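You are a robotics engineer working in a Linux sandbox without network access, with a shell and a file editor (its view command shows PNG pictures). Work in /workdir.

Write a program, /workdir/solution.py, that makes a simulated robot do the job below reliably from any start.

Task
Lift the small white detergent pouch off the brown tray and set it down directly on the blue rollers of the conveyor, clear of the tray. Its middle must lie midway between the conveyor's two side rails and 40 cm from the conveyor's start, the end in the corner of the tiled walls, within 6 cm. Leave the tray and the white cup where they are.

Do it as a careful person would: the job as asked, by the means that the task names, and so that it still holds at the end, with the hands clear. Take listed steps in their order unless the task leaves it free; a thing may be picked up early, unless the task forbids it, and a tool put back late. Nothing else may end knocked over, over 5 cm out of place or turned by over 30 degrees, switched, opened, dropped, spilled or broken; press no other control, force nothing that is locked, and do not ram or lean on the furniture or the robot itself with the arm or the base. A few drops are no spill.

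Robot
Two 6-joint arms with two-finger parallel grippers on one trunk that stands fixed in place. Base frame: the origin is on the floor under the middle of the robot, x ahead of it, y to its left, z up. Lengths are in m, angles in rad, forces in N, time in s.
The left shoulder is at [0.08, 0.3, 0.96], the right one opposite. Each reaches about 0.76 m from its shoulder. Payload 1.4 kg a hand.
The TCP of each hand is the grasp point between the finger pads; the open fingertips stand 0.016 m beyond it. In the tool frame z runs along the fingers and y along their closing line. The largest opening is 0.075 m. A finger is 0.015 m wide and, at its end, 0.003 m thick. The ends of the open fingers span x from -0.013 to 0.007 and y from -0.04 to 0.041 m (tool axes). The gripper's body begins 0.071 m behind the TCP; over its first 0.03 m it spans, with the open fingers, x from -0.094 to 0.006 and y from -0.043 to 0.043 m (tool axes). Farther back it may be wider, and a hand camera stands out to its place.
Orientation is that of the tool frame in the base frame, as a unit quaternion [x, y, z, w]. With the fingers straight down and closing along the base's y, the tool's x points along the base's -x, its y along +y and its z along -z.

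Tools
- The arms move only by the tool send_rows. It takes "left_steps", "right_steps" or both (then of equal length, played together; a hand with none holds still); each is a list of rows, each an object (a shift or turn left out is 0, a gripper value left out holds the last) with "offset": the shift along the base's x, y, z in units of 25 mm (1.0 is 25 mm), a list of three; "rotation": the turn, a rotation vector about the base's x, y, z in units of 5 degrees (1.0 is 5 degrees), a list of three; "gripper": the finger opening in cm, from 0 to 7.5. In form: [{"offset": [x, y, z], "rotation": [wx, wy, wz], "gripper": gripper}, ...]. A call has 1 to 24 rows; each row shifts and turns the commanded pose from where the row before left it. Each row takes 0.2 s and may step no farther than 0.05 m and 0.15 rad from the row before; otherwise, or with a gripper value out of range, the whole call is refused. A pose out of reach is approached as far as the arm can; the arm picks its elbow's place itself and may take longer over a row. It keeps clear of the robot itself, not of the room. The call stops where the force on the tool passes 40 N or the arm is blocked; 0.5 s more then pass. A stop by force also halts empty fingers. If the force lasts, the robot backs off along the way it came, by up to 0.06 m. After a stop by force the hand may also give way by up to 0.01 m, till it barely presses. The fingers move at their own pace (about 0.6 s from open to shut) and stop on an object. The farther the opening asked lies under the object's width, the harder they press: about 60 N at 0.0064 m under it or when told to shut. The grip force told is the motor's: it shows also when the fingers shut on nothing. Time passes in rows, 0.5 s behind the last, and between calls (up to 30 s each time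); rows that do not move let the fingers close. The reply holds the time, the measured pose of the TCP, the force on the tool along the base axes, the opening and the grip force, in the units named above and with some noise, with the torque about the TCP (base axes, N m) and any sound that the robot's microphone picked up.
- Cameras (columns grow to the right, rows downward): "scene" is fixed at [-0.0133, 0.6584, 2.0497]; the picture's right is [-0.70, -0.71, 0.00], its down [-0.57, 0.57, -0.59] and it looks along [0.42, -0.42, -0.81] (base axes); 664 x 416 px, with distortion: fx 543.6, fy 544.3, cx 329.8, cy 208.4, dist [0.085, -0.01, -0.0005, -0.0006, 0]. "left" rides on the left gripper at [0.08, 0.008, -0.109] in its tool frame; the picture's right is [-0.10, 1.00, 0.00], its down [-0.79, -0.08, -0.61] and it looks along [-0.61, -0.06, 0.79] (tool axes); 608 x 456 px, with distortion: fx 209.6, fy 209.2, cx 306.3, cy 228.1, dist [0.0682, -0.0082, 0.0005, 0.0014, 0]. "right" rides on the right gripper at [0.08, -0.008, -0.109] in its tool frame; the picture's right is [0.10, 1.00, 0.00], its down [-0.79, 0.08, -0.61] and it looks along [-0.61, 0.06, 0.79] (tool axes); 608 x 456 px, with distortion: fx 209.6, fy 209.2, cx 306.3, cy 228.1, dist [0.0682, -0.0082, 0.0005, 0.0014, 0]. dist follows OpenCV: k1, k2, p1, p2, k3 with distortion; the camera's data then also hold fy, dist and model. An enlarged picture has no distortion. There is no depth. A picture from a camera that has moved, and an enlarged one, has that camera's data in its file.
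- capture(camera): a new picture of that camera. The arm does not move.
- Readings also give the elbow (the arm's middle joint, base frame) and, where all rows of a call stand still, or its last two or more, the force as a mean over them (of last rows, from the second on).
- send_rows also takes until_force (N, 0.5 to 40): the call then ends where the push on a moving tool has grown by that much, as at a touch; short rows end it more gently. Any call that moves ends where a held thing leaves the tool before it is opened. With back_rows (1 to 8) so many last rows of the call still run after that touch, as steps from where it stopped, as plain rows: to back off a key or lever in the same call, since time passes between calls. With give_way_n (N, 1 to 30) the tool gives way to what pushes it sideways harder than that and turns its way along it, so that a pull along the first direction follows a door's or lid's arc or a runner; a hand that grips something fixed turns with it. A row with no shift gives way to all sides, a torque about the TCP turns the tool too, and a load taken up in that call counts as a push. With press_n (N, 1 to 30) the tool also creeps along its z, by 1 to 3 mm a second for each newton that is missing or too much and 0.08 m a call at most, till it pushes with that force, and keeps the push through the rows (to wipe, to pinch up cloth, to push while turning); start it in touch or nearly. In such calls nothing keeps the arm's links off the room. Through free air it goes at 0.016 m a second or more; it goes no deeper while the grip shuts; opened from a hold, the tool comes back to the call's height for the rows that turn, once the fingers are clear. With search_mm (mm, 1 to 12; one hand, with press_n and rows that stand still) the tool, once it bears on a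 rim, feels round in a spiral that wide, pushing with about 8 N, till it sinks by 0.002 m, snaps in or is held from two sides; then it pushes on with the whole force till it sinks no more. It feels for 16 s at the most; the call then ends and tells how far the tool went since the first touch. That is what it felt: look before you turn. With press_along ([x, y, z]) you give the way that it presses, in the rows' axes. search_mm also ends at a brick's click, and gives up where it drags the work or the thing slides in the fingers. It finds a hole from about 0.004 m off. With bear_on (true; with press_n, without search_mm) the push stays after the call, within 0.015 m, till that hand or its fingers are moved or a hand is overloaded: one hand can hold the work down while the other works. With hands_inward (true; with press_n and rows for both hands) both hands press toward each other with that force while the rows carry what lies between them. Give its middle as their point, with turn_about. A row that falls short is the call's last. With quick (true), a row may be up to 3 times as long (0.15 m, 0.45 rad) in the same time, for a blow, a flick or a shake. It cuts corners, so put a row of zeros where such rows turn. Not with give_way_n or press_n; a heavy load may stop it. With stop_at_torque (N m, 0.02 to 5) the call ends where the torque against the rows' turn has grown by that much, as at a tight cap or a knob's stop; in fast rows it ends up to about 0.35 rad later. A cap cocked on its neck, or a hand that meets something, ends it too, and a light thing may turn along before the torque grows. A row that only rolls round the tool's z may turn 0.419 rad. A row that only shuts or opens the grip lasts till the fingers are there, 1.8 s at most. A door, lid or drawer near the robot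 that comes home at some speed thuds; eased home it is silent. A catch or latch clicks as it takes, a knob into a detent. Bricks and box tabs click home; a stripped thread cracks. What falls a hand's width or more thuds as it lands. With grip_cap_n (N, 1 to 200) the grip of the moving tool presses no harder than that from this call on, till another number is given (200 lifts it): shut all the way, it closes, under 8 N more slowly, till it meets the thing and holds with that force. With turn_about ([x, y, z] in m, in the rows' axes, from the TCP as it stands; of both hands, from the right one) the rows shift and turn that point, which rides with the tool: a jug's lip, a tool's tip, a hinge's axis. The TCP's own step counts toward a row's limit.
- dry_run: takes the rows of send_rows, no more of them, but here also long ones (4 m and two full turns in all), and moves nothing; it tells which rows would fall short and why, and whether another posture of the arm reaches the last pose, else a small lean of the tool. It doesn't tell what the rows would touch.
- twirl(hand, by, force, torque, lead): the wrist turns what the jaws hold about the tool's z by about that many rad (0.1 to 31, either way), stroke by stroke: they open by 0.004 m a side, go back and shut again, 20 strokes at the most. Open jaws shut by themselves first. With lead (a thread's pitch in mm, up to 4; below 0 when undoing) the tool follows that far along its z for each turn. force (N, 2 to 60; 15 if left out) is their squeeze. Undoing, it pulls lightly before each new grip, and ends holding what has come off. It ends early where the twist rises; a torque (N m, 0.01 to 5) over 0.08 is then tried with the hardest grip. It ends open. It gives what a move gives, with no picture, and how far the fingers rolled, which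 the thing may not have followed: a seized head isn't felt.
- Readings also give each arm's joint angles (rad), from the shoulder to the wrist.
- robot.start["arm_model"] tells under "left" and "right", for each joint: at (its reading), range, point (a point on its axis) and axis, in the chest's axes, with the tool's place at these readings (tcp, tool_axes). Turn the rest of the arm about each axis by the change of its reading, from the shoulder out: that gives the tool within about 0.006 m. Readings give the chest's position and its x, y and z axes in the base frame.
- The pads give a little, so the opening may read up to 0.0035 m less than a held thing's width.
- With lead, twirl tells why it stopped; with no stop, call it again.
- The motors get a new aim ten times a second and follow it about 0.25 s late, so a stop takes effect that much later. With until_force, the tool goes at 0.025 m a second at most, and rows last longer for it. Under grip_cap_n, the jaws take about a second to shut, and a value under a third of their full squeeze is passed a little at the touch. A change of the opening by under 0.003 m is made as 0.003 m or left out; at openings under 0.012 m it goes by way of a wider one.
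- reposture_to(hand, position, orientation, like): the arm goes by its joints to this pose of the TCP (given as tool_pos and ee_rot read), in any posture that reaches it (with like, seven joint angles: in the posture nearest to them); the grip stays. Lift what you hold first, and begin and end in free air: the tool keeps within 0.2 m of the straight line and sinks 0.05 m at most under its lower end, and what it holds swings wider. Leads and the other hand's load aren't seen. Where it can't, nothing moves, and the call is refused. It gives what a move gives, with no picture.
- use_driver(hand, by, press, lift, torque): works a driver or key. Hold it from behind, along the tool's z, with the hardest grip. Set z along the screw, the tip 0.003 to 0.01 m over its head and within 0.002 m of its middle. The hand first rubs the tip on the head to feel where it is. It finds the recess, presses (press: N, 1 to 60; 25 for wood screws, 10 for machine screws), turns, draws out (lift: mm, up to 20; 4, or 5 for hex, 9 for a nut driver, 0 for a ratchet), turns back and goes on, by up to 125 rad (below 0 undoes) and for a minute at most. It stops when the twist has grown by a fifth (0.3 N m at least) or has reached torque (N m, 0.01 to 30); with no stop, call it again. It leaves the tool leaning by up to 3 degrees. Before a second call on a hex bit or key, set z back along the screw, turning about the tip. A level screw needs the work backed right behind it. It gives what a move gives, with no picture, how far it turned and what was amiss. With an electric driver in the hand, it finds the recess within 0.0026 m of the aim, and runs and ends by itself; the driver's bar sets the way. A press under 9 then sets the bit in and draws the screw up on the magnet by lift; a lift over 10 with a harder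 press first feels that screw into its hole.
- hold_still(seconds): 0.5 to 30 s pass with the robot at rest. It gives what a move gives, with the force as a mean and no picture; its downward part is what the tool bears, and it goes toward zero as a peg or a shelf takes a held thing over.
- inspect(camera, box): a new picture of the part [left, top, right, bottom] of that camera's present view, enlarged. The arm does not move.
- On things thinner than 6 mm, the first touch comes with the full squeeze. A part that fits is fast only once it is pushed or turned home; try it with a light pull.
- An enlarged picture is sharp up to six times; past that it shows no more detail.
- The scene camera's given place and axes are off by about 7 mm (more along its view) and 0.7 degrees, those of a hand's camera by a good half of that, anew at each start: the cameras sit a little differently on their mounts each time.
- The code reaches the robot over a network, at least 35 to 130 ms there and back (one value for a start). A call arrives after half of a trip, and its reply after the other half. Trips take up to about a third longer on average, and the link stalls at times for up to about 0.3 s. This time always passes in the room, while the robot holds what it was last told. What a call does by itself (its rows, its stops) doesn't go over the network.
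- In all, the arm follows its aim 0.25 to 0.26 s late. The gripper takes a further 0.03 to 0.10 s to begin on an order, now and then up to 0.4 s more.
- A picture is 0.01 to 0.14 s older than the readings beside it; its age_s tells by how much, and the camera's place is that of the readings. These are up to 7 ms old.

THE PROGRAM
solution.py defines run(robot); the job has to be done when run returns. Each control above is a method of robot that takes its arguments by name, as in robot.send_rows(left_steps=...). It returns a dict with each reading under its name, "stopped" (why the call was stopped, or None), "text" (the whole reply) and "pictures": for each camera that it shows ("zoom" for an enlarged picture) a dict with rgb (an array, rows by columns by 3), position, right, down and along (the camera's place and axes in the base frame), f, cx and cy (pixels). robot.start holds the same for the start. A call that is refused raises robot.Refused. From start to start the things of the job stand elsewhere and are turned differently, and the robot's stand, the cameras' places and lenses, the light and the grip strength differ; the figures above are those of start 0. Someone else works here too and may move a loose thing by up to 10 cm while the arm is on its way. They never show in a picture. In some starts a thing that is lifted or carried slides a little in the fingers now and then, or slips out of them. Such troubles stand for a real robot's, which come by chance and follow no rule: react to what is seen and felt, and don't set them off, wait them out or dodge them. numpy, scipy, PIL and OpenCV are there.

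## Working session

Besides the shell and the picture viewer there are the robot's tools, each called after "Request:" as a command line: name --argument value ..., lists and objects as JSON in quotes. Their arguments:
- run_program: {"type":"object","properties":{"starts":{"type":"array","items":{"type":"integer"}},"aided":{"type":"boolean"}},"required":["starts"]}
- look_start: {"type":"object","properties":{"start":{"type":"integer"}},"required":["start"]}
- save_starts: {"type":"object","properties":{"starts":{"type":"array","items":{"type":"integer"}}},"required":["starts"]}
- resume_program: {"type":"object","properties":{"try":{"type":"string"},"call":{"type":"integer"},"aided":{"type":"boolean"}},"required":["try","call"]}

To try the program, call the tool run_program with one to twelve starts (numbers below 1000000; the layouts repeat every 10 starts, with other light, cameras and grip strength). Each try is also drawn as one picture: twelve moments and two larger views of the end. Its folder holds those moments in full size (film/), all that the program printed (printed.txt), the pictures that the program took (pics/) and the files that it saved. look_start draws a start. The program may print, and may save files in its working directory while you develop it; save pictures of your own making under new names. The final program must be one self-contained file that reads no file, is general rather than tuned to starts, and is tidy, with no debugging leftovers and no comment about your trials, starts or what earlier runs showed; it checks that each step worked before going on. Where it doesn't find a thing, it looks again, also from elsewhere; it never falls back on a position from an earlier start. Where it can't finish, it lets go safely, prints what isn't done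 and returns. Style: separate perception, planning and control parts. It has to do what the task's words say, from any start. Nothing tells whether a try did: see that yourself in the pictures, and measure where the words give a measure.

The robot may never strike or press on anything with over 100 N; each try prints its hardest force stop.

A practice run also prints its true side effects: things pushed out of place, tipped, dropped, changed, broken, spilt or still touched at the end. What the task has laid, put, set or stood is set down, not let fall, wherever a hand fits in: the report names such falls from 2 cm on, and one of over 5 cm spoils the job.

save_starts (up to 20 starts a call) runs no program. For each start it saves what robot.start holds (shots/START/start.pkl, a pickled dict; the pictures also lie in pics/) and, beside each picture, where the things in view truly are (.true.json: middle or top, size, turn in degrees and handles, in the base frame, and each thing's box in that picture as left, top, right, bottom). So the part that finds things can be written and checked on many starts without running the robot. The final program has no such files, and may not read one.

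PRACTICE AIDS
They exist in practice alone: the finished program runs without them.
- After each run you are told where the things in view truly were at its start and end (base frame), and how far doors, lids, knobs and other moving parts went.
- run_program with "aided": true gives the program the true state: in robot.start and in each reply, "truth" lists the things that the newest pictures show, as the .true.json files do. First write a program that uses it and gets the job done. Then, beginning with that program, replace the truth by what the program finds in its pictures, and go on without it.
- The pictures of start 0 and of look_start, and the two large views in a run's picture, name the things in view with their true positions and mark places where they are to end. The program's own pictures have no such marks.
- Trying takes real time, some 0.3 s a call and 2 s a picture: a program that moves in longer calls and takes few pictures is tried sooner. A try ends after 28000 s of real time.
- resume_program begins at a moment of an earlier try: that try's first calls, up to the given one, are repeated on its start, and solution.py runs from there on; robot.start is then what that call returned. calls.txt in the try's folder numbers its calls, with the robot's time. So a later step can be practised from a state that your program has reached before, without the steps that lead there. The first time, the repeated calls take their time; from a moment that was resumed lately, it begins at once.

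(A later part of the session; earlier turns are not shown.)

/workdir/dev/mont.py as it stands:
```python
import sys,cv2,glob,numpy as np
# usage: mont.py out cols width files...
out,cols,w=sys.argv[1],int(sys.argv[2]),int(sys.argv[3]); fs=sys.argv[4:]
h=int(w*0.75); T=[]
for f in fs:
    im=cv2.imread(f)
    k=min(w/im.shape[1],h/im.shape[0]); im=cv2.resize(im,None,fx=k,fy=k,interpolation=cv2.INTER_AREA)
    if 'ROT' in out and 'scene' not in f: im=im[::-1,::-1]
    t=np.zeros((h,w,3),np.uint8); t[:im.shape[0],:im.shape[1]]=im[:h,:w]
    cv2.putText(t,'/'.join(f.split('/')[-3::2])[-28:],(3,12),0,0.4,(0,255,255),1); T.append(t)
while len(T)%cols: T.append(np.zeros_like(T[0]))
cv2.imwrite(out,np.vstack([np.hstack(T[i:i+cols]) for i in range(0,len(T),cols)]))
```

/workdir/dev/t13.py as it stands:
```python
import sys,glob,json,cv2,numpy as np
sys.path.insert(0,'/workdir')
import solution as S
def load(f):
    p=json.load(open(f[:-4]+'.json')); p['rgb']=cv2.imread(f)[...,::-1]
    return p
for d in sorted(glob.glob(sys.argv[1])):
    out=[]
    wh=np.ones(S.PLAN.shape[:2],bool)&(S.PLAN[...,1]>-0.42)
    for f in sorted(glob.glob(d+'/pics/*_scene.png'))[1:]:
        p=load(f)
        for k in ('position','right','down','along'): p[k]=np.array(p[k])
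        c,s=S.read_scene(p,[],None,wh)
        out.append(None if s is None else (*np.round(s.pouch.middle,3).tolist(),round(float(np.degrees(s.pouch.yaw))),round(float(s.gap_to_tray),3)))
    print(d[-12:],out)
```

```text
truly, parts that move: conveyor start button slides from 0 (shut) to 4 (open) mm: -0 at the start, -0 to -0 on the way, -0 at the end; conveyor stop button slides from 0 (shut) to 4 (open) mm: -0 at the start, -0 to -0 on the way, -0 at the end; conveyor roller 12 turns from 0 (shut) to 360 (open) degrees: 0 at the start, -0.1 to 0 on the way, -0.1 at the end; conveyor roller 3 turns from 0 (shut) to 360 (open) degrees: 0 at the start, 0 to 0 on the way, 0 at the end; conveyor roller 4 turns from 0 (shut) to 360 (open) degrees: 0 at the start, 0 to 0 on the way, 0 at the end; conveyor roller 13 turns from 0 (shut) to 360 (open) degrees: 0 at the start, -0.1 to 0 on the way, -0.1 at the end; conveyor roller 11 turns from 0 (shut) to 360 (open) degrees: 0 at the start, -0.1 to 0 on the way, -0.1 at the end; conveyor roller 2 turns from 0 (shut) to 360 (open) degrees: 0 at the start, 0 to 0 on the way, 0 at the end
Done: the pouch lies 1.9 cm from its goal, clear of the tray.

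start 9403: the program ran to its end; ended at 44 s after 27 calls; force stops 0; side effects: none; picture: runs/018_start9403/film.png
truly, at the start (base frame, m): small detergent pouch middle [0.53, -0.201, 0.899], turned -180.0 degrees; start of the tray conveyor top [0.535, 0.17, 0.87], turned -90.0 degrees; conveyor roller 4 middle [0.535, 0.216, 0.849], turned to 0.0 degrees (shut 0.0, open 360.0); conveyor roller 3 middle [0.535, 0.284, 0.849], turned to 0.0 degrees (shut 0.0, open 360.0); conveyor roller 5 middle [0.535, 0.148, 0.849], turned to 0.0 degrees (shut 0.0, open 360.0); conveyor start button middle [0.304, -0.34, 0.735], slid to -0.0 (shut 0.0, open 0.004); conveyor roller 2 middle [0.535, 0.352, 0.849], turned to 0.0 degrees (shut 0.0, open 360.0); conveyor roller 6 middle [0.535, 0.08, 0.849], turned to 0.0 degrees (shut 0.0, open 360.0); conveyor stop button middle [0.304, -0.42, 0.735], slid to -0.0 (shut 0.0, open 0.004); canteen tray middle [0.53, -0.26, 0.88], turned -90.0 degrees; conveyor roller 11 middle [0.535, -0.26, 0.849], turned to 0.0 degrees (shut 0.0, open 360.0); conveyor roller 10 middle [0.535, -0.192, 0.849], turned to 0.0 degrees (shut 0.0, open 360.0); conveyor roller 1 middle [0.535, 0.42, 0.849], turned to 0.0 degrees (shut 0.0, open 360.0); conveyor roller 7 middle [0.535, 0.012, 0.849], turned to 0.0 degrees (shut 0.0, open 360.0); conveyor roller 9 middle [0.535, -0.124, 0.849], turned to 0.0 degrees (shut 0.0, open 360.0); conveyor roller 13 middle [0.535, -0.396, 0.849], turned to 0.0 degrees (shut 0.0, open 360.0)
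truly, at the end (base frame, m): small detergent pouch middle [0.509, 0.066, 0.894]; start of the tray conveyor top [0.535, 0.17, 0.87], turned -90.0 degrees; conveyor stop button middle [0.304, -0.42, 0.735], slid to -0.0 (shut 0.0, open 0.004); conveyor start button middle [0.304, -0.34, 0.735], slid to -0.0 (shut 0.0, open 0.004); conveyor roller 1 middle [0.535, 0.42, 0.849], turned to 0.0 degrees (shut 0.0, open 360.0); conveyor roller 2 middle [0.535, 0.352, 0.849], turned to 0.0 degrees (shut 0.0, open 360.0); conveyor roller 14 middle [0.535, -0.464, 0.849], turned to 0.0 degrees (shut 0.0, open 360.0); canteen tray middle [0.53, -0.26, 0.88], turned -90.0 degrees; conveyor roller 3 middle [0.535, 0.284, 0.849], turned to 0.0 degrees (shut 0.0, open 360.0); conveyor roller 15 middle [0.535, -0.532, 0.849], turned to 0.0 degrees (shut 0.0, open 360.0); conveyor roller 11 middle [0.535, -0.26, 0.849], turned to -0.2 degrees (shut 0.0, open 360.0); conveyor roller 4 middle [0.535, 0.216, 0.849], turned to 0.0 degrees (shut 0.0, open 360.0); conveyor roller 16 middle [0.535, -0.6, 0.849], turned to -0.0 degrees (shut 0.0, open 360.0); conveyor roller 10 middle [0.535, -0.192, 0.849], turned to -0.2 degrees (shut 0.0, open 360.0); coffee cup middle [0.555, -0.6, 0.905], turned -180.0 degrees; conveyor roller 5 middle [0.535, 0.148, 0.849], turned to 0.0 degrees (shut 0.0, open 360.0)
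truly, parts that move: conveyor roller 4 turns from 0 (shut) to 360 (open) degrees: 0 at the start, 0 to 0 on the way, 0 at the end; conveyor roller 3 turns from 0 (shut) to 360 (open) degrees: 0 at the start, 0 to 0 on the way, 0 at the end; conveyor roller 5 turns from 0 (shut) to 360 (open) degrees: 0 at the start, 0 to 0 on the way, 0 at the end; conveyor start button slides from 0 (shut) to 4 (open) mm: -0 at the start, -0 to -0 on the way, -0 at the end; conveyor roller 2 turns from 0 (shut) to 360 (open) degrees: 0 at the start, 0 to 0 on the way, 0 at the end; conveyor roller 6 turns from 0 (shut) to 360 (open) degrees: 0 at the start, -34.8 to 0 on the way, -34.5 at the end; conveyor stop button slides from 0 (shut) to 4 (open) mm: -0 at the start, -0 to -0 on the way, -0 at the end; conveyor roller 11 turns from 0 (shut) to 360 (open) degrees: 0 at the start, -0.2 to 0.1 on the way, -0.2 at the end
Looking again: the pouch is not where it was seen.
Done: the pouch lies 0.9 cm from its goal, clear of the tray.

start 11514: the program ran to its end; ended at 47 s after 26 calls; force stops 0; side effects: none; picture: runs/018_start11514/film.png
truly, at the start (base frame, m): small detergent pouch middle [0.53, -0.201, 0.899], turned -180.0 degrees; start of the tray conveyor top [0.535, 0.17, 0.87], turned -90.0 degrees; conveyor start button middle [0.304, -0.34, 0.735], slid to -0.0 (shut 0.0, open 0.004); conveyor stop button middle [0.304, -0.42, 0.735], slid to -0.0 (shut 0.0, open 0.004); canteen tray middle [0.53, -0.26, 0.88], turned -90.0 degrees; conveyor roller 12 middle [0.535, -0.328, 0.849], turned to 0.0 degrees (shut 0.0, open 360.0); conveyor roller 3 middle [0.535, 0.284, 0.849], turned to 0.0 degrees (shut 0.0, open 360.0); conveyor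 roller 11 middle [0.535, -0.26, 0.849], turned to 0.0 degrees (shut 0.0, open 360.0); conveyor roller 2 middle [0.535, 0.352, 0.849], turned to 0.0 degrees (shut 0.0, open 360.0); conveyor roller 4 middle [0.535, 0.216, 0.849], turned to 0.0 degrees (shut 0.0, open 360.0); conveyor roller 13 middle [0.535, -0.396, 0.849], turned to 0.0 degrees (shut 0.0, open 360.0); conveyor roller 10 middle [0.535, -0.192, 0.849], turned to 0.0 degrees (shut 0.0, open 360.0); conveyor roller 1 middle [0.535, 0.42, 0.849], turned to 0.0 degrees (shut 0.0, open 360.0); conveyor roller 5 middle [0.535, 0.148, 0.849], turned to 0.0 degrees (shut 0.0, open 360.0); conveyor roller 14 middle [0.535, -0.464, 0.849], turned to 0.0 degrees (shut 0.0, open 360.0); conveyor roller 9 middle [0.535, -0.124, 0.849], turned to 0.0 degrees (shut 0.0, open 360.0)
truly, at the end (base frame, m): small detergent pouch middle [0.541, 0.048, 0.894]; start of the tray conveyor top [0.535, 0.17, 0.87], turned -90.0 degrees; conveyor stop button middle [0.304, -0.42, 0.735], slid to -0.0 (shut 0.0, open 0.004); conveyor start button middle [0.304, -0.34, 0.735], slid to -0.0 (shut 0.0, open 0.004); conveyor roller 13 middle [0.535, -0.396, 0.849], turned to -15.0 degrees (shut 0.0, open 360.0); conveyor roller 12 middle [0.535, -0.328, 0.849], turned to -15.0 degrees (shut 0.0, open 360.0); conveyor roller 14 middle [0.535, -0.464, 0.849], turned to 0.0 degrees (shut 0.0, open 360.0); canteen tray middle [0.53, -0.255, 0.879], turned -90.0 degrees; conveyor roller 1 middle [0.535, 0.42, 0.849], turned to 0.0 degrees (shut 0.0, open 360.0); conveyor roller 2 middle [0.535, 0.352, 0.849], turned to 0.0 degrees (shut 0.0, open 360.0); conveyor roller 11 middle [0.535, -0.26, 0.849], turned to -15.0 degrees (shut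 0.0, open 360.0); conveyor roller 15 middle [0.535, -0.532, 0.849], turned to 0.0 degrees (shut 0.0, open 360.0); conveyor roller 3 middle [0.535, 0.284, 0.849], turned to 0.0 degrees (shut 0.0, open 360.0); conveyor roller 10 middle [0.535, -0.192, 0.849], turned to -15.0 degrees (shut 0.0, open 360.0); conveyor roller 16 middle [0.535, -0.6, 0.849], turned to -0.0 degrees (shut 0.0, open 360.0); conveyor roller 4 middle [0.535, 0.216, 0.849], turned to 0.0 degrees (shut 0.0, open 360.0)
truly, parts that move: conveyor start button slides from 0 (shut) to 4 (open) mm: -0 at the start, -0 to -0 on the way, -0 at the end; conveyor stop button slides from 0 (shut) to 4 (open) mm: -0 at the start, -0 to -0 on the way, -0 at the end; conveyor roller 12 turns from 0 (shut) to 360 (open) degrees: 0 at the start, -15 to 0 on the way, -15 at the end; conveyor roller 3 turns from 0 (shut) to 360 (open) degrees: 0 at the start, 0 to 0 on the way, 0 at the end; conveyor roller 11 turns from 0 (shut) to 360 (open) degrees: 0 at the start, -15 to 0 on the way, -15 at the end; conveyor roller 2 turns from 0 (shut) to 360 (open) degrees: 0 at the start, 0 to 0 on the way, 0 at the end; conveyor roller 4 turns from 0 (shut) to 360 (open) degrees: 0 at the start, 0 to 0 on the way, 0 at the end; conveyor roller 13 turns from 0 (shut) to 360 (open) degrees: 0 at the start, -15 to 0 on the way, -15 at the end
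Looking again: the pouch is not where it was seen.
Done: the pouch lies 2.2 cm from its goal, clear of the tray.

start 13625: the program ran to its end; ended at 46 s after 27 calls; force stops 0; side effects: none; picture: runs/018_start13625/film.png
truly, at the start (base frame, m): small detergent pouch middle [0.53, -0.101, 0.899], turned -180.0 degrees; start of the tray conveyor top [0.535, 0.27, 0.87], turned -90.0 degrees; conveyor start button middle [0.304, -0.24, 0.735], slid to -0.0 (shut 0.0, open 0.004); conveyor stop button middle [0.304, -0.32, 0.735], slid to -0.0 (shut 0.0, open 0.004); conveyor roller 4 middle [0.535, 0.316, 0.849], turned to 0.0 degrees (shut 0.0, open 360.0); conveyor roller 5 middle [0.535, 0.248, 0.849], turned to 0.0 degrees (shut 0.0, open 360.0); conveyor roller 12 middle [0.535, -0.228, 0.849], turned to 0.0 degrees (shut 0.0, open 360.0); conveyor roller 13 middle [0.535, -0.296, 0.849], turned to 0.0 degrees (shut 0.0, open 360.0); conveyor roller 3 middle [0.535, 0.384, 0.849], turned to 0.0 degrees (shut 0.0, open 360.0); canteen tray middle [0.53, -0.16, 0.88], turned -90.0 degrees; conveyor roller 11 middle [0.535, -0.16, 0.849], turned to 0.0 degrees (shut 0.0, open 360.0); conveyor roller 6 middle [0.535, 0.18, 0.849], turned to 0.0 degrees (shut 0.0, open 360.0); conveyor roller 14 middle [0.535, -0.364, 0.849], turned to 0.0 degrees (shut 0.0, open 360.0); conveyor roller 2 middle [0.535, 0.452, 0.849], turned to 0.0 degrees (shut 0.0, open 360.0); conveyor roller 10 middle [0.535, -0.092, 0.849], turned to 0.0 degrees (shut 0.0, open 360.0); conveyor roller 15 middle [0.535, -0.432, 0.849], turned to 0.0 degrees (shut 0.0, open 360.0)
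truly, at the end (base frame, m): small detergent pouch middle [0.537, 0.142, 0.893]; start of the tray conveyor top [0.535, 0.27, 0.87], turned -90.0 degrees; conveyor stop button middle [0.304, -0.32, 0.735], slid to -0.0 (shut 0.0, open 0.004); conveyor start button middle [0.304, -0.24, 0.735], slid to -0.0 (shut 0.0, open 0.004); conveyor roller 14 middle [0.535, -0.364, 0.849], turned to 0.0 degrees (shut 0.0, open 360.0); conveyor roller 15 middle [0.535, -0.432, 0.849], turned to 0.0 degrees (shut 0.0, open 360.0); conveyor roller 3 middle [0.535, 0.384, 0.849], turned to 0.0 degrees (shut 0.0, open 360.0); conveyor roller 2 middle [0.535, 0.452, 0.849], turned to 0.0 degrees (shut 0.0, open 360.0); conveyor roller 4 middle [0.535, 0.316, 0.849], turned to 0.0 degrees (shut 0.0, open 360.0); conveyor roller 13 middle [0.535, -0.296, 0.849], turned to -0.0 degrees (shut 0.0, open 360.0); conveyor roller 16 middle [0.535, -0.5, 0.849], turned to -0.0 degrees (shut 0.0, open 360.0); conveyor roller 1 middle [0.535, 0.52, 0.849], turned to 0.0 degrees (shut 0.0, open 360.0); conveyor roller 5 middle [0.535, 0.248, 0.849], turned to 0.0 degrees (shut 0.0, open 360.0); conveyor roller 12 middle [0.535, -0.228, 0.849], turned to -0.0 degrees (shut 0.0, open 360.0); conveyor roller 17 middle [0.535, -0.568, 0.849], turned to 0.0 degrees (shut 0.0, open 360.0); canteen tray middle [0.53, -0.16, 0.88], turned -90.0 degrees
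truly, parts that move: conveyor start button slides from 0 (shut) to 4 (open) mm: -0 at the start, -0 to -0 on the way, -0 at the end; conveyor stop button slides from 0 (shut) to 4 (open) mm: -0 at the start, -0 to -0 on the way, -0 at the end; conveyor roller 4 turns from 0 (shut) to 360 (open) degrees: 0 at the start, 0 to 0 on the way, 0 at the end; conveyor roller 5 turns from 0 (shut) to 360 (open) degrees: 0 at the start, 0 to 0 on the way, 0 at the end; conveyor roller 12 turns from 0 (shut) to 360 (open) degrees: 0 at the start, -0.1 to 0 on the way, -0 at the end; conveyor roller 13 turns from 0 (shut) to 360 (open) degrees: 0 at the start, 0 to 0 on the way, -0 at the end; conveyor roller 3 turns from 0 (shut) to 360 (open) degrees: 0 at the start, 0 to 0 on the way, 0 at the end; conveyor roller 11 turns from 0 (shut) to 360 (open) degrees: 0 at the start, -0.1 to 0 on the way, -0 at the end
Looking again: the pouch is not where it was seen.
Done: the pouch lies 2.2 cm from its goal, clear of the tray.

start 15736: the program ran to its end; ended at 46 s after 27 calls; force stops 0; side effects: none; picture: runs/018_start15736/film.png
truly, at the start (base frame, m): small detergent pouch middle [0.63, -0.151, 0.899], turned -180.0 degrees; start of the tray conveyor top [0.635, 0.22, 0.87], turned -90.0 degrees; conveyor start button middle [0.404, -0.29, 0.735], slid to -0.0 (shut 0.0, open 0.004); conveyor stop button middle [0.404, -0.37, 0.735], slid to -0.0 (shut 0.0, open 0.004); conveyor roller 12 middle [0.635, -0.278, 0.849], turned to 0.0 degrees (shut 0.0, open 360.0); conveyor roller 4 middle [0.635, 0.266, 0.849], turned to 0.0 degrees (shut 0.0, open 360.0); conveyor roller 3 middle [0.635, 0.334, 0.849], turned to 0.0 degrees (shut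 0.0, open 360.0); conveyor roller 13 middle [0.635, -0.346, 0.849], turned to 0.0 degrees (shut 0.0, open 360.0); canteen tray middle [0.63, -0.21, 0.88], turned -90.0 degrees; conveyor roller 11 middle [0.635, -0.21, 0.849], turned to 0.0 degrees (shut 0.0, open 360.0); conveyor roller 5 middle [0.635, 0.198, 0.849], turned to 0.0 degrees (shut 0.0, open 360.0); conveyor roller 2 middle [0.635, 0.402, 0.849], turned to 0.0 degrees (shut 0.0, open 360.0); conveyor roller 14 middle [0.635, -0.414, 0.849], turned to 0.0 degrees (shut 0.0, open 360.0); coffee cup middle [0.514, -0.55, 0.905], turned -180.0 degrees; conveyor roller 10 middle [0.635, -0.142, 0.849], turned to 0.0 degrees (shut 0.0, open 360.0); conveyor roller 6 middle [0.635, 0.13, 0.849], turned to 0.0 degrees (shut 0.0, open 360.0)
truly, at the end (base frame, m): small detergent pouch middle [0.621, 0.102, 0.893]; start of the tray conveyor top [0.635, 0.22, 0.87], turned -90.0 degrees; tray sponge middle [0.17, 0.66, 1.066], turned 90.0 degrees; conveyor stop button middle [0.404, -0.37, 0.735], slid to -0.0 (shut 0.0, open 0.004); conveyor start button middle [0.404, -0.29, 0.735], slid to -0.0 (shut 0.0, open 0.004); tray sponge middle [0.06, 0.66, 1.066], turned 90.0 degrees; coffee cup middle [0.514, -0.55, 0.905], turned -180.0 degrees; conveyor roller 14 middle [0.635, -0.414, 0.849], turned to 0.0 degrees (shut 0.0, open 360.0); conveyor roller 2 middle [0.635, 0.402, 0.849], turned to 0.0 degrees (shut 0.0, open 360.0); conveyor roller 13 middle [0.635, -0.346, 0.849], turned to -15.0 degrees (shut 0.0, open 360.0); conveyor roller 3 middle [0.635, 0.334, 0.849], turned to 0.0 degrees (shut 0.0, open 360.0); conveyor roller 1 middle [0.635, 0.47, 0.849], turned to 0.0 degrees (shut 0.0, open 360.0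); conveyor roller 15 middle [0.635, -0.482, 0.849], turned to 0.0 degrees (shut 0.0, open 360.0); table wiping cloth middle [-0.108, 0.66, 1.051], its own corners [[-0.07, 0.765, 1.051], [-0.07, 0.764, 1.053], [-0.054, 0.566, 1.052], [-0.051, 0.567, 1.051]], 52% lying open; conveyor roller 12 middle [0.635, -0.278, 0.849], turned to -15.0 degrees (shut 0.0, open 360.0); conveyor roller 4 middle [0.635, 0.266, 0.849], turned to 0.0 degrees (shut 0.0, open 360.0)
truly, parts that move: conveyor start button slides from 0 (shut) to 4 (open) mm: -0 at the start, -0 to -0 on the way, -0 at the end; conveyor stop button slides from 0 (shut) to 4 (open) mm: -0 at the start, -0 to -0 on the way, -0 at the end; conveyor roller 12 turns from 0 (shut) to 360 (open) degrees: 0 at the start, -15 to 0 on the way, -15 at the end; conveyor roller 4 turns from 0 (shut) to 360 (open) degrees: 0 at the start, 0 to 0 on the way, 0 at the end; conveyor roller 3 turns from 0 (shut) to 360 (open) degrees: 0 at the start, 0 to 0 on the way, 0 at the end; conveyor roller 13 turns from 0 (shut) to 360 (open) degrees: 0 at the start, -15 to 0 on the way, -15 at the end; conveyor roller 11 turns from 0 (shut) to 360 (open) degrees: 0 at the start, -15 to 0 on the way, -15 at the end; conveyor roller 5 turns from 0 (shut) to 360 (open) degrees: 0 at the start, 0 to 0 on the way, 0 at the end
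Looking again: the pouch is not where it was seen.
Done: the pouch lies 2.6 cm from its goal, clear of the tray.

start 17847: the program ran to its end; ended at 45 s after 27 calls; force stops 0; side effects: none; picture: runs/018_start17847/film.png
truly, at the start (base frame, m): small detergent pouch middle [0.53, -0.151, 0.899], turned -180.0 degrees; start of the tray conveyor top [0.535, 0.22, 0.87], turned -90.0 degrees; conveyor start button middle [0.304, -0.29, 0.735], slid to -0.0 (shut 0.0, open 0.004); conveyor stop button middle [0.304, -0.37, 0.735], slid to -0.0 (shut 0.0, open 0.004); conveyor roller 4 middle [0.535, 0.266, 0.849], turned to 0.0 degrees (shut 0.0, open 360.0); conveyor roller 3 middle [0.535, 0.334, 0.849], turned to 0.0 degrees (shut 0.0, open 360.0); conveyor roller 12 middle [0.535, -0.278, 0.849], turned to 0.0 degrees (shut 0.0, open 360.0); conveyor roller 13 middle [0.535, -0.346, 0.849], turned to 0.0 degrees (shut 0.0, open 360.0); canteen tray middle [0.53, -0.21, 0.88], turned -90.0 degrees; conveyor roller 11 middle [0.535, -0.21, 0.849], turned to 0.0 degrees (shut 0.0, open 360.0); conveyor roller 5 middle [0.535, 0.198, 0.849], turned to 0.0 degrees (shut 0.0, open 360.0); conveyor roller 2 middle [0.535, 0.402, 0.849], turned to 0.0 degrees (shut 0.0, open 360.0); conveyor roller 14 middle [0.535, -0.414, 0.849], turned to 0.0 degrees (shut 0.0, open 360.0); conveyor roller 10 middle [0.535, -0.142, 0.849], turned to 0.0 degrees (shut 0.0, open 360.0); conveyor roller 6 middle [0.535, 0.13, 0.849], turned to 0.0 degrees (shut 0.0, open 360.0); conveyor roller 1 middle [0.535, 0.47, 0.849], turned to 0.0 degrees (shut 0.0, open 360.0)
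truly, at the end (base frame, m): small detergent pouch middle [0.527, 0.103, 0.895]; start of the tray conveyor top [0.535, 0.22, 0.87], turned -90.0 degrees; conveyor stop button middle [0.304, -0.37, 0.735], slid to -0.0 (shut 0.0, open 0.004); conveyor start button middle [0.304, -0.29, 0.735], slid to -0.0 (shut 0.0, open 0.004); tray sponge middle [0.07, 0.66, 1.066], turned 90.0 degrees; conveyor roller 14 middle [0.535, -0.414, 0.849], turned to 0.0 degrees (shut 0.0, open 360.0); conveyor roller 2 middle [0.535, 0.402, 0.849], turned to 0.0 degrees (shut 0.0, open 360.0); conveyor roller 13 middle [0.535, -0.346, 0.849], turned to -15.0 degrees (shut 0.0, open 360.0); conveyor roller 3 middle [0.535, 0.334, 0.849], turned to 0.0 degrees (shut 0.0, open 360.0); conveyor roller 15 middle [0.535, -0.482, 0.849], turned to 0.0 degrees (shut 0.0, open 360.0); conveyor roller 1 middle [0.535, 0.47, 0.849], turned to 0.0 degrees (shut 0.0, open 360.0); conveyor roller 12 middle [0.535, -0.278, 0.849], turned to -15.0 degrees (shut 0.0, open 360.0); conveyor roller 4 middle [0.535, 0.266, 0.849], turned to 0.0 degrees (shut 0.0, open 360.0); conveyor roller 16 middle [0.535, -0.55, 0.849], turned to -0.0 degrees (shut 0.0, open 360.0); canteen tray middle [0.53, -0.205, 0.879], turned -90.0 degrees; conveyor roller 11 middle [0.535, -0.21, 0.849], turned to -15.0 degrees (shut 0.0, open 360.0)
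truly, parts that move: conveyor start button slides from 0 (shut) to 4 (open) mm: -0 at the start, -0 to -0 on the way, -0 at the end; conveyor stop button slides from 0 (shut) to 4 (open) mm: -0 at the start, -0 to -0 on the way, -0 at the end; conveyor roller 4 turns from 0 (shut) to 360 (open) degrees: 0 at the start, 0 to 0 on the way, 0 at the end; conveyor roller 3 turns from 0 (shut) to 360 (open) degrees: 0 at the start, 0 to 0 on the way, 0 at the end; conveyor roller 12 turns from 0 (shut) to 360 (open) degrees: 0 at the start, -15 to 0 on the way, -15 at the end; conveyor roller 13 turns from 0 (shut) to 360 (open) degrees: 0 at the start, -15 to 0 on the way, -15 at the end; conveyor roller 11 turns from 0 (shut) to 360 (open) degrees: 0 at the start, -15 to 0 on the way, -15 at the end; conveyor roller 5 turns from 0 (shut) to 360 (open) degrees: 0 at the start, 0 to 0 on the way, 0 at the end
Looking again: the pouch is not where it was seen.
Done: the pouch lies 1.8 cm from its goal, clear of the tray.

start 19958: the program ran to its end; ended at 35 s after 20 calls; force stops 0; side effects: none; picture: runs/018_start19958/film.png
truly, at the start (base frame, m): small detergent pouch middle [0.63, -0.151, 0.899], turned -180.0 degrees; start of the tray conveyor top [0.635, 0.22, 0.87], turned -90.0 degrees; conveyor start button middle [0.404, -0.29, 0.735], slid to -0.0 (shut 0.0, open 0.004); conveyor stop button middle [0.404, -0.37, 0.735], slid to -0.0 (shut 0.0, open 0.004); conveyor roller 12 middle [0.635, -0.278, 0.849], turned to 0.0 degrees (shut 0.0, open 360.0); conveyor roller 4 middle [0.635, 0.266, 0.849], turned to 0.0 degrees (shut 0.0, open 360.0); conveyor roller 3 middle [0.635, 0.334, 0.849], turned to 0.0 degrees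 (shut 0.0, open 360.0); conveyor roller 13 middle [0.635, -0.346, 0.849], turned to 0.0 degrees (shut 0.0, open 360.0); canteen tray middle [0.63, -0.21, 0.88], turned -90.0 degrees; conveyor roller 11 middle [0.635, -0.21, 0.849], turned to 0.0 degrees (shut 0.0, open 360.0); conveyor roller 5 middle [0.635, 0.198, 0.849], turned to 0.0 degrees (shut 0.0, open 360.0); conveyor roller 2 middle [0.635, 0.402, 0.849], turned to 0.0 degrees (shut 0.0, open 360.0); conveyor roller 14 middle [0.635, -0.414, 0.849], turned to 0.0 degrees (shut 0.0, open 360.0); conveyor roller 10 middle [0.635, -0.142, 0.849], turned to 0.0 degrees (shut 0.0, open 360.0); conveyor roller 6 middle [0.635, 0.13, 0.849], turned to 0.0 degrees (shut 0.0, open 360.0); conveyor roller 1 middle [0.635, 0.47, 0.849], turned to 0.0 degrees (shut 0.0, open 360.0)
truly, at the end (base frame, m): small detergent pouch middle [0.628, 0.1, 0.893]; start of the tray conveyor top [0.635, 0.22, 0.87], turned -90.0 degrees; conveyor stop button middle [0.404, -0.37, 0.735], slid to -0.0 (shut 0.0, open 0.004); conveyor start button middle [0.404, -0.29, 0.735], slid to -0.0 (shut 0.0, open 0.004); coffee cup middle [0.561, -0.55, 0.905], turned -180.0 degrees; conveyor roller 14 middle [0.635, -0.414, 0.849], turned to 0.0 degrees (shut 0.0, open 360.0); conveyor roller 13 middle [0.635, -0.346, 0.849], turned to 0.1 degrees (shut 0.0, open 360.0); conveyor roller 2 middle [0.635, 0.402, 0.849], turned to 0.0 degrees (shut 0.0, open 360.0); conveyor roller 15 middle [0.635, -0.482, 0.849], turned to 0.0 degrees (shut 0.0, open 360.0); conveyor roller 3 middle [0.635, 0.334, 0.849], turned to 0.0 degrees (shut 0.0, open 360.0); conveyor roller 1 middle [0.635, 0.47, 0.849], turned to 0.0 degrees (shut 0.0, open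 360.0); conveyor roller 12 middle [0.635, -0.278, 0.849], turned to 0.2 degrees (shut 0.0, open 360.0)
truly, parts that move: conveyor start button slides from 0 (shut) to 4 (open) mm: -0 at the start, -0 to -0 on the way, -0 at the end; conveyor stop button slides from 0 (shut) to 4 (open) mm: -0 at the start, -0 to -0 on the way, -0 at the end; conveyor roller 12 turns from 0 (shut) to 360 (open) degrees: 0 at the start, 0 to 0.2 on the way, 0.2 at the end; conveyor roller 4 turns from 0 (shut) to 360 (open) degrees: 0 at the start, 0 to 0 on the way, 0 at the end; conveyor roller 3 turns from 0 (shut) to 360 (open) degrees: 0 at the start, 0 to 0 on the way, 0 at the end; conveyor roller 13 turns from 0 (shut) to 360 (open) degrees: 0 at the start, 0 to 0.1 on the way, 0.1 at the end; conveyor roller 11 turns from 0 (shut) to 360 (open) degrees: 0 at the start, 0 to 0.2 on the way, 0.2 at the end; conveyor roller 5 turns from 0 (shut) to 360 (open) degrees: 0 at the start, 0 to 0 on the way, 0 at the end
Done: the pouch lies 1.9 cm from its goal, clear of the tray.

start 22069: the program ran to its end; ended at 34 s after 20 calls; force stops 0; side effects: none; picture: runs/018_start22069/film.png
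truly, at the start (base frame, m): small detergent pouch middle [0.53, -0.201, 0.899], turned -180.0 degrees; start of the tray conveyor top [0.535, 0.17, 0.87], turned -90.0 degrees; conveyor start button middle [0.304, -0.34, 0.735], slid to -0.0 (shut 0.0, open 0.004); conveyor stop button middle [0.304, -0.42, 0.735], slid to -0.0 (shut 0.0, open 0.004); canteen tray middle [0.53, -0.26, 0.88], turned -90.0 degrees; conveyor roller 3 middle [0.535, 0.284, 0.849], turned to 0.0 degrees (shut 0.0, open 360.0); conveyor roller 11 middle [0.535, -0.26, 0.849], turned to 0.0 degrees (shut 0.0, open 360.0); conveyor roller 2 middle [0.535, 0.352, 0.849], turned to 0.0 degrees (shut 0.0, open 360.0); conveyor roller 10 middle [0.535, -0.192, 0.849], turned to 0.0 degrees (shut 0.0, open 360.0); conveyor roller 4 middle [0.535, 0.216, 0.849], turned to 0.0 degrees (shut 0.0, open 360.0); conveyor roller 12 middle [0.535, -0.328, 0.849], turned to 0.0 degrees (shut 0.0, open 360.0); conveyor roller 1 middle [0.535, 0.42, 0.849], turned to 0.0 degrees (shut 0.0, open 360.0); conveyor roller 9 middle [0.535, -0.124, 0.849], turned to 0.0 degrees (shut 0.0, open 360.0); conveyor roller 5 middle [0.535, 0.148, 0.849], turned to 0.0 degrees (shut 0.0, open 360.0); conveyor roller 13 middle [0.535, -0.396, 0.849], turned to 0.0 degrees (shut 0.0, open 360.0); conveyor roller 8 middle [0.535, -0.056, 0.849], turned to 0.0 degrees (shut 0.0, open 360.0)
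truly, at the end (base frame, m): small detergent pouch middle [0.537, 0.037, 0.894]; start of the tray conveyor top [0.535, 0.17, 0.87], turned -90.0 degrees; conveyor stop button middle [0.304, -0.42, 0.735], slid to -0.0 (shut 0.0, open 0.004); conveyor start button middle [0.304, -0.34, 0.735], slid to -0.0 (shut 0.0, open 0.004); conveyor roller 13 middle [0.535, -0.396, 0.849], turned to -0.1 degrees (shut 0.0, open 360.0); conveyor roller 12 middle [0.535, -0.328, 0.849], turned to -0.1 degrees (shut 0.0, open 360.0); conveyor roller 14 middle [0.535, -0.464, 0.849], turned to 0.0 degrees (shut 0.0, open 360.0); canteen tray middle [0.53, -0.26, 0.88], turned -90.0 degrees; conveyor roller 1 middle [0.535, 0.42, 0.849], turned to 0.0 degrees (shut 0.0, open 360.0); conveyor roller 2 middle [0.535, 0.352, 0.849], turned to 0.0 degrees (shut 0.0, open 360.0); conveyor roller 11 middle [0.535, -0.26, 0.849], turned to -0.1 degrees (shut 0.0, open 360.0); conveyor roller 15 middle [0.535, -0.532, 0.849], turned to 0.0 degrees (shut 0.0, open 360.0); conveyor roller 3 middle [0.535, 0.284, 0.849], turned to 0.0 degrees (shut 0.0, open 360.0); conveyor roller 10 middle [0.535, -0.192, 0.849], turned to -0.1 degrees (shut 0.0, open 360.0); conveyor roller 4 middle [0.535, 0.216, 0.849], turned to 0.0 degrees (shut 0.0, open 360.0); conveyor roller 16 middle [0.535, -0.6, 0.849], turned to -0.0 degrees (shut 0.0, open 360.0)
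truly, parts that move: conveyor start button slides from 0 (shut) to 4 (open) mm: -0 at the start, -0 to -0 on the way, -0 at the end; conveyor stop button slides from 0 (shut) to 4 (open) mm: -0 at the start, -0 to -0 on the way, -0 at the end; conveyor roller 3 turns from 0 (shut) to 360 (open) degrees: 0 at the start, 0 to 0 on the way, 0 at the end; conveyor roller 11 turns from 0 (shut) to 360 (open) degrees: 0 at the start, -0.1 to 0 on the way, -0.1 at the end; conveyor roller 2 turns from 0 (shut) to 360 (open) degrees: 0 at the start, 0 to 0 on the way, 0 at the end; conveyor roller 10 turns from 0 (shut) to 360 (open) degrees: 0 at the start, -0.1 to 0 on the way, -0.1 at the end; conveyor roller 4 turns from 0 (shut) to 360 (open) degrees: 0 at the start, 0 to 0 on the way, 0 at the end; conveyor roller 12 turns from 0 (shut) to 360 (open) degrees: 0 at the start, -0.1 to 0 on the way, -0.1 at the end
Done: the pouch lies 3.0 cm from its goal, clear of the tray.

start 24176: the program ran to its end; ended at 49 s after 27 calls; force stops 0; side effects: none; picture: runs/018_start24176/film.png
truly, at the start (base frame, m): small detergent pouch middle [0.63, -0.151, 0.899], turned -180.0 degrees; start of the tray conveyor top [0.635, 0.22, 0.87], turned -90.0 degrees; conveyor start button middle [0.404, -0.29, 0.735], slid to -0.0 (shut 0.0, open 0.004); conveyor stop button middle [0.404, -0.37, 0.735], slid to -0.0 (shut 0.0, open 0.004); conveyor roller 12 middle [0.635, -0.278, 0.849], turned to 0.0 degrees (shut 0.0, open 360.0); conveyor roller 3 middle [0.635, 0.334, 0.849], turned to 0.0 degrees (shut 0.0, open 360.0); conveyor roller 4 middle [0.635, 0.266, 0.849], turned to 0.0 degrees (shut 0.0, open 360.0); conveyor roller 13 middle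 [0.635, -0.346, 0.849], turned to 0.0 degrees (shut 0.0, open 360.0); canteen tray middle [0.63, -0.21, 0.88], turned -90.0 degrees; conveyor roller 11 middle [0.635, -0.21, 0.849], turned to 0.0 degrees (shut 0.0, open 360.0); conveyor roller 2 middle [0.635, 0.402, 0.849], turned to 0.0 degrees (shut 0.0, open 360.0); conveyor roller 5 middle [0.635, 0.198, 0.849], turned to 0.0 degrees (shut 0.0, open 360.0); conveyor roller 14 middle [0.635, -0.414, 0.849], turned to 0.0 degrees (shut 0.0, open 360.0); coffee cup middle [0.514, -0.55, 0.905], turned -180.0 degrees; conveyor roller 10 middle [0.635, -0.142, 0.849], turned to 0.0 degrees (shut 0.0, open 360.0); conveyor roller 1 middle [0.635, 0.47, 0.849], turned to 0.0 degrees (shut 0.0, open 360.0)
truly, at the end (base frame, m): small detergent pouch middle [0.618, 0.103, 0.892]; start of the tray conveyor top [0.635, 0.22, 0.87], turned -90.0 degrees; conveyor stop button middle [0.404, -0.37, 0.735], slid to -0.0 (shut 0.0, open 0.004); conveyor start button middle [0.404, -0.29, 0.735], slid to -0.0 (shut 0.0, open 0.004); coffee cup middle [0.514, -0.55, 0.905], turned -180.0 degrees; conveyor roller 2 middle [0.635, 0.402, 0.849], turned to 0.0 degrees (shut 0.0, open 360.0); conveyor roller 14 middle [0.635, -0.414, 0.849], turned to 0.0 degrees (shut 0.0, open 360.0); conveyor roller 13 middle [0.635, -0.346, 0.849], turned to -0.2 degrees (shut 0.0, open 360.0); conveyor roller 3 middle [0.635, 0.334, 0.849], turned to 0.0 degrees (shut 0.0, open 360.0); conveyor roller 1 middle [0.635, 0.47, 0.849], turned to 0.0 degrees (shut 0.0, open 360.0); conveyor roller 15 middle [0.635, -0.482, 0.849], turned to 0.0 degrees (shut 0.0, open 360.0); conveyor roller 12 middle [0.635, -0.278, 0.849], turned to 0.0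 degrees (shut 0.0, open 360.0); conveyor roller 4 middle [0.635, 0.266, 0.849], turned to 0.0 degrees (shut 0.0, open 360.0)
truly, parts that move: conveyor start button slides from 0 (shut) to 4 (open) mm: -0 at the start, -0 to -0 on the way, -0 at the end; conveyor stop button slides from 0 (shut) to 4 (open) mm: -0 at the start, -0 to -0 on the way, -0 at the end; conveyor roller 12 turns from 0 (shut) to 360 (open) degrees: 0 at the start, 0 to 0 on the way, 0 at the end; conveyor roller 3 turns from 0 (shut) to 360 (open) degrees: 0 at the start, 0 to 0 on the way, 0 at the end; conveyor roller 4 turns from 0 (shut) to 360 (open) degrees: 0 at the start, 0 to 0 on the way, 0 at the end; conveyor roller 13 turns from 0 (shut) to 360 (open) degrees: 0 at the start, -0.3 to 0 on the way, -0.2 at the end; conveyor roller 11 turns from 0 (shut) to 360 (open) degrees: 0 at the start, 0 to 0 on the way, 0 at the end; conveyor roller 2 turns from 0 (shut) to 360 (open) degrees: 0 at the start, 0 to 0 on the way, 0 at the end
Looking again: the pouch is not where it was seen.
Done: the pouch lies 2.6 cm from its goal, clear of the tray.

start 26288: the program ran to its end; ended at 37 s after 20 calls; force stops 0; side effects: none; picture: runs/018_start26288/film.png
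truly, at the start (base frame, m): small detergent pouch middle [0.63, -0.151, 0.899], turned -180.0 degrees; start of the tray conveyor top [0.635, 0.22, 0.87], turned -90.0 degrees; conveyor start button middle [0.404, -0.29, 0.735], slid to -0.0 (shut 0.0, open 0.004); conveyor stop button middle [0.404, -0.37, 0.735], slid to -0.0 (shut 0.0, open 0.004); conveyor roller 12 middle [0.635, -0.278, 0.849], turned to 0.0 degrees (shut 0.0, open 360.0); conveyor roller 4 middle [0.635, 0.266, 0.849], turned to 0.0 degrees (shut 0.0, open 360.0); conveyor roller 3 middle [0.635, 0.334, 0.849], turned to 0.0 degrees (shut 0.0, open 360.0); conveyor roller 13 middle [0.635, -0.346, 0.849], turned to 0.0 degrees (shut 0.0, open 360.0); canteen tray middle [0.63, -0.21, 0.88], turned -90.0 degrees; conveyor roller 11 middle [0.635, -0.21, 0.849], turned to 0.0 degrees (shut 0.0, open 360.0); conveyor roller 5 middle [0.635, 0.198, 0.849], turned to 0.0 degrees (shut 0.0, open 360.0); conveyor roller 2 middle [0.635, 0.402, 0.849], turned to 0.0 degrees (shut 0.0, open 360.0); conveyor roller 14 middle [0.635, -0.414, 0.849], turned to 0.0 degrees (shut 0.0, open 360.0); conveyor roller 10 middle [0.635, -0.142, 0.849], turned to 0.0 degrees (shut 0.0, open 360.0); conveyor roller 6 middle [0.635, 0.13, 0.849], turned to 0.0 degrees (shut 0.0, open 360.0); conveyor roller 1 middle [0.635, 0.47, 0.849], turned to 0.0 degrees (shut 0.0, open 360.0)
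truly, at the end (base frame, m): small detergent pouch middle [0.625, 0.105, 0.894]; start of the tray conveyor top [0.635, 0.22, 0.87], turned -90.0 degrees; tray sponge middle [0.17, 0.66, 1.066], turned 90.0 degrees; conveyor stop button middle [0.404, -0.37, 0.735], slid to -0.0 (shut 0.0, open 0.004); conveyor start button middle [0.404, -0.29, 0.735], slid to -0.0 (shut 0.0, open 0.004); coffee cup middle [0.561, -0.55, 0.905], turned -180.0 degrees; conveyor roller 14 middle [0.635, -0.414, 0.849], turned to 0.0 degrees (shut 0.0, open 360.0); conveyor roller 13 middle [0.635, -0.346, 0.849], turned to -0.1 degrees (shut 0.0, open 360.0); conveyor roller 2 middle [0.635, 0.402, 0.849], turned to 0.0 degrees (shut 0.0, open 360.0); conveyor roller 15 middle [0.635, -0.482, 0.849], turned to 0.0 degrees (shut 0.0, open 360.0); conveyor roller 3 middle [0.635, 0.334, 0.849], turned to 0.0 degrees (shut 0.0, open 360.0); conveyor roller 1 middle [0.635, 0.47, 0.849], turned to 0.0 degrees (shut 0.0, open 360.0); conveyor roller 12 middle [0.635, -0.278, 0.849], turned to -0.1 degrees (shut 0.0, open 360.0)
truly, parts that move: conveyor start button slides from 0 (shut) to 4 (open) mm: -0 at the start, -0 to -0 on the way, -0 at the end; conveyor stop button slides from 0 (shut) to 4 (open) mm: -0 at the start, -0 to -0 on the way, -0 at the end; conveyor roller 12 turns from 0 (shut) to 360 (open) degrees: 0 at the start, -0.1 to 0 on the way, -0.1 at the end; conveyor roller 4 turns from 0 (shut) to 360 (open) degrees: 0 at the start, 0 to 0 on the way, 0 at the end; conveyor roller 3 turns from 0 (shut) to 360 (open) degrees: 0 at the start, 0 to 0 on the way, 0 at the end; conveyor roller 13 turns from 0 (shut) to 360 (open) degrees: 0 at the start, -0.1 to 0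 on the way, -0.1 at the end; conveyor roller 11 turns from 0 (shut) to 360 (open) degrees: 0 at the start, -0.1 to 0 on the way, -0.1 at the end; conveyor roller 5 turns from 0 (shut) to 360 (open) degrees: 0 at the start, 0 to 0 on the way, 0 at the end
Done: the pouch lies 2.1 cm from its goal, clear of the tray.
```

View /workdir/runs/018_start5281/film.png

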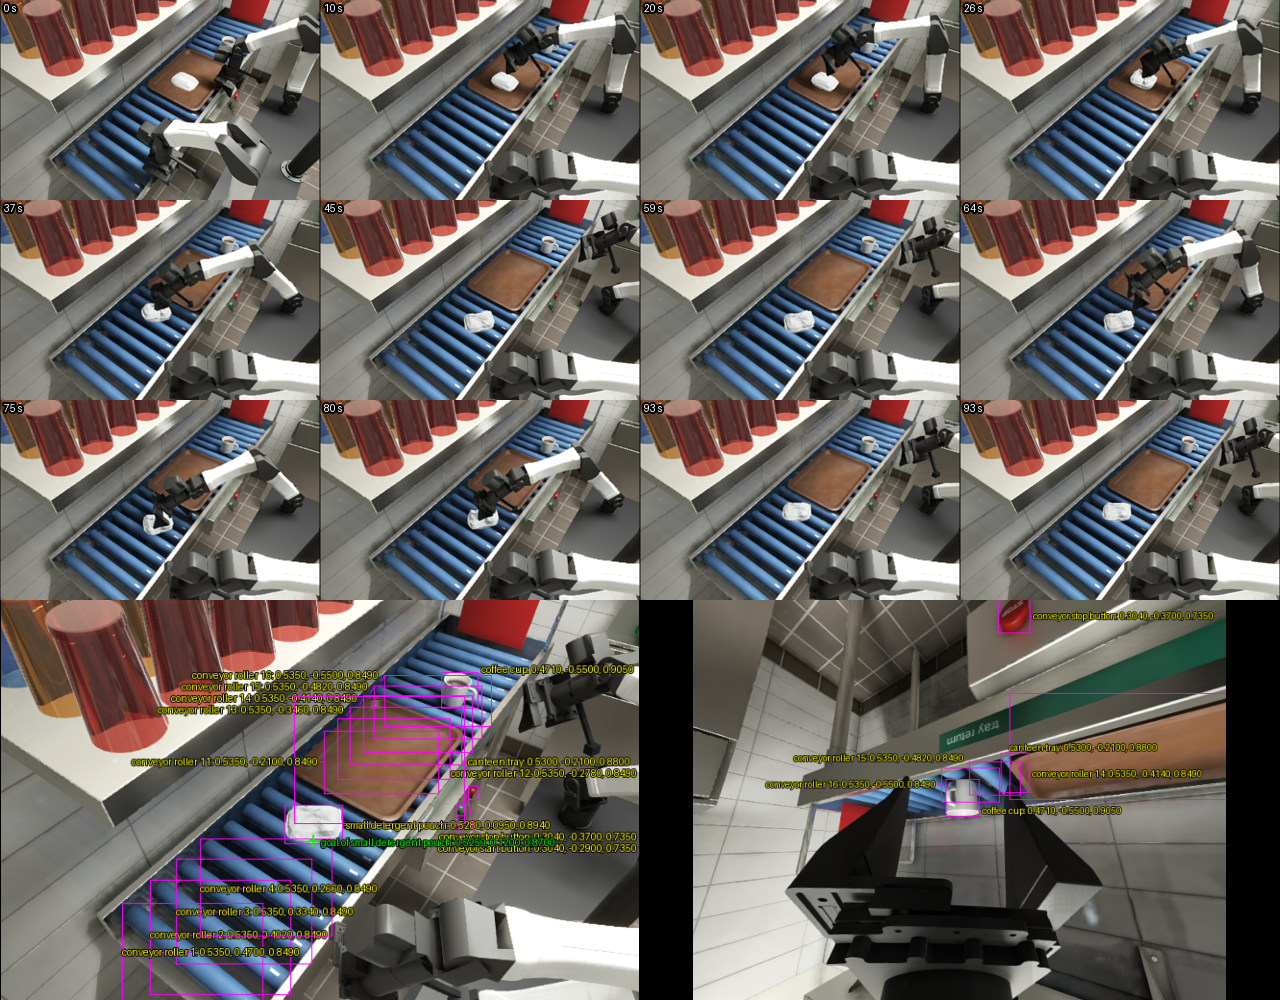

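```bash
cd /workdir && python3 dev/t13.py 'runs/018_*'; cat runs/018_start5281/calls.txt | tr '\n' ';'; ls runs/018_start5281/pics | grep png | tr '\n' ' '; python3 dev/mont.py /tmp/end.png 4 400 $(ls runs/018_start*/film/11_*)
```

```text
8_start11514 [(0.533, -0.214, -2, -0.153), (0.533, -0.214, -2, -0.153), (0.548, 0.035, 36, 0.04)]
8_start13625 [(0.54, -0.113, -1, -0.153), (0.54, -0.113, 0, -0.153), (0.544, 0.134, 44, 0.036)]
8_start15736 [(0.632, -0.154, -1, -0.151), (0.632, -0.154, -2, -0.152), (0.627, 0.096, 22, 0.047)]
8_start17847 [(0.516, -0.149, -1, -0.153), (0.516, -0.149, -1, -0.153), (0.514, 0.107, 47, 0.041)]
8_start19958 [(0.63, -0.144, 0, -0.15), (0.628, 0.105, 38, 0.047)]
8_start22069 [(0.535, -0.2, 0, -0.15), (0.538, 0.037, 46, 0.029)]
8_start24176 [(0.619, -0.154, -2, -0.151), (0.619, -0.154, -2, -0.151), (0.608, 0.099, 24, 0.055)]
8_start26288 [(0.621, -0.144, -2, -0.15), (0.618, 0.111, 36, 0.053)]
18_start3170 [(0.586, -0.147, -1, -0.153), (0.596, 0.107, 46, 0.041)]
18_start5281 [(0.548, -0.148, 0, -0.151), (0.548, -0.148, 0, -0.15), (0.502, 0.134, 52, 0.072), (0.502, 0.133, -128, 0.072), (0.543, 0.095, 35, 0.039)]
18_start7392 [(0.582, -0.157, -2, -0.152), (0.595, 0.092, 37, 0.04)]
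18_start9403 [(0.542, -0.214, -1, -0.136), (0.543, -0.214, -1, -0.136), (0.524, 0.055, 39, 0.065)]
1 2.2 s send_rows;2 4.5 s send_rows;3 4.6 s capture;4 8.5 s send_rows;5 8.6 s capture;6 9.9 s send_rows;7 9.9 s capture;8 11.2 s send_rows;9 14.4 s send_rows;10 14.4 s capture;11 18.0 s send_rows;12 18.1 s capture;13 19.4 s send_rows;14 19.5 s capture;15 20.7 s send_rows;16 21.7 s send_rows;17 23.4 s send_rows;18 26.1 s send_rows;19 26.9 s send_rows;20 29.1 s send_rows;21 32.2 s send_rows;22 33.6 s send_rows;23 35.4 s send_rows;24 36.4 s send_rows;25 37.3 s send_rows;26 38.5 s send_rows;27 40.5 s send_rows;28 45.0 s send_rows;29 45.1 s capture;30 50.0 s send_rows;31 50.0 s capture;32 52.5 s send_rows;33 52.6 s capture;34 54.5 s send_rows;35 59.3 s send_rows;36 59.4 s capture;37 64.5 s send_rows;38 64.5 s capture;39 67.2 s send_rows;40 67.2 s capture;41 69.5 s send_rows;42 70.7 s send_rows;43 73.1 s send_rows;44 74.1 s send_rows;45 75.0 s send_rows;46 76.9 s send_rows;47 77.7 s send_rows;48 80.4 s send_rows;49 81.7 s send_rows;50 83.0 s send_rows;51 84.8 s send_rows;52 86.0 s send_rows;53 87.9 s send_rows;54 92.7 s send_rows;55 92.7 s capture;000_left.png 000_right.png 000_scene.png 003_scene.png 005_right.png 008_right.png 011_scene.png 013_right.png 015_right.png 035_scene.png 037_right.png 040_right.png 044_scene.png 047_right.png 049_right.png 069_scene.png 
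```

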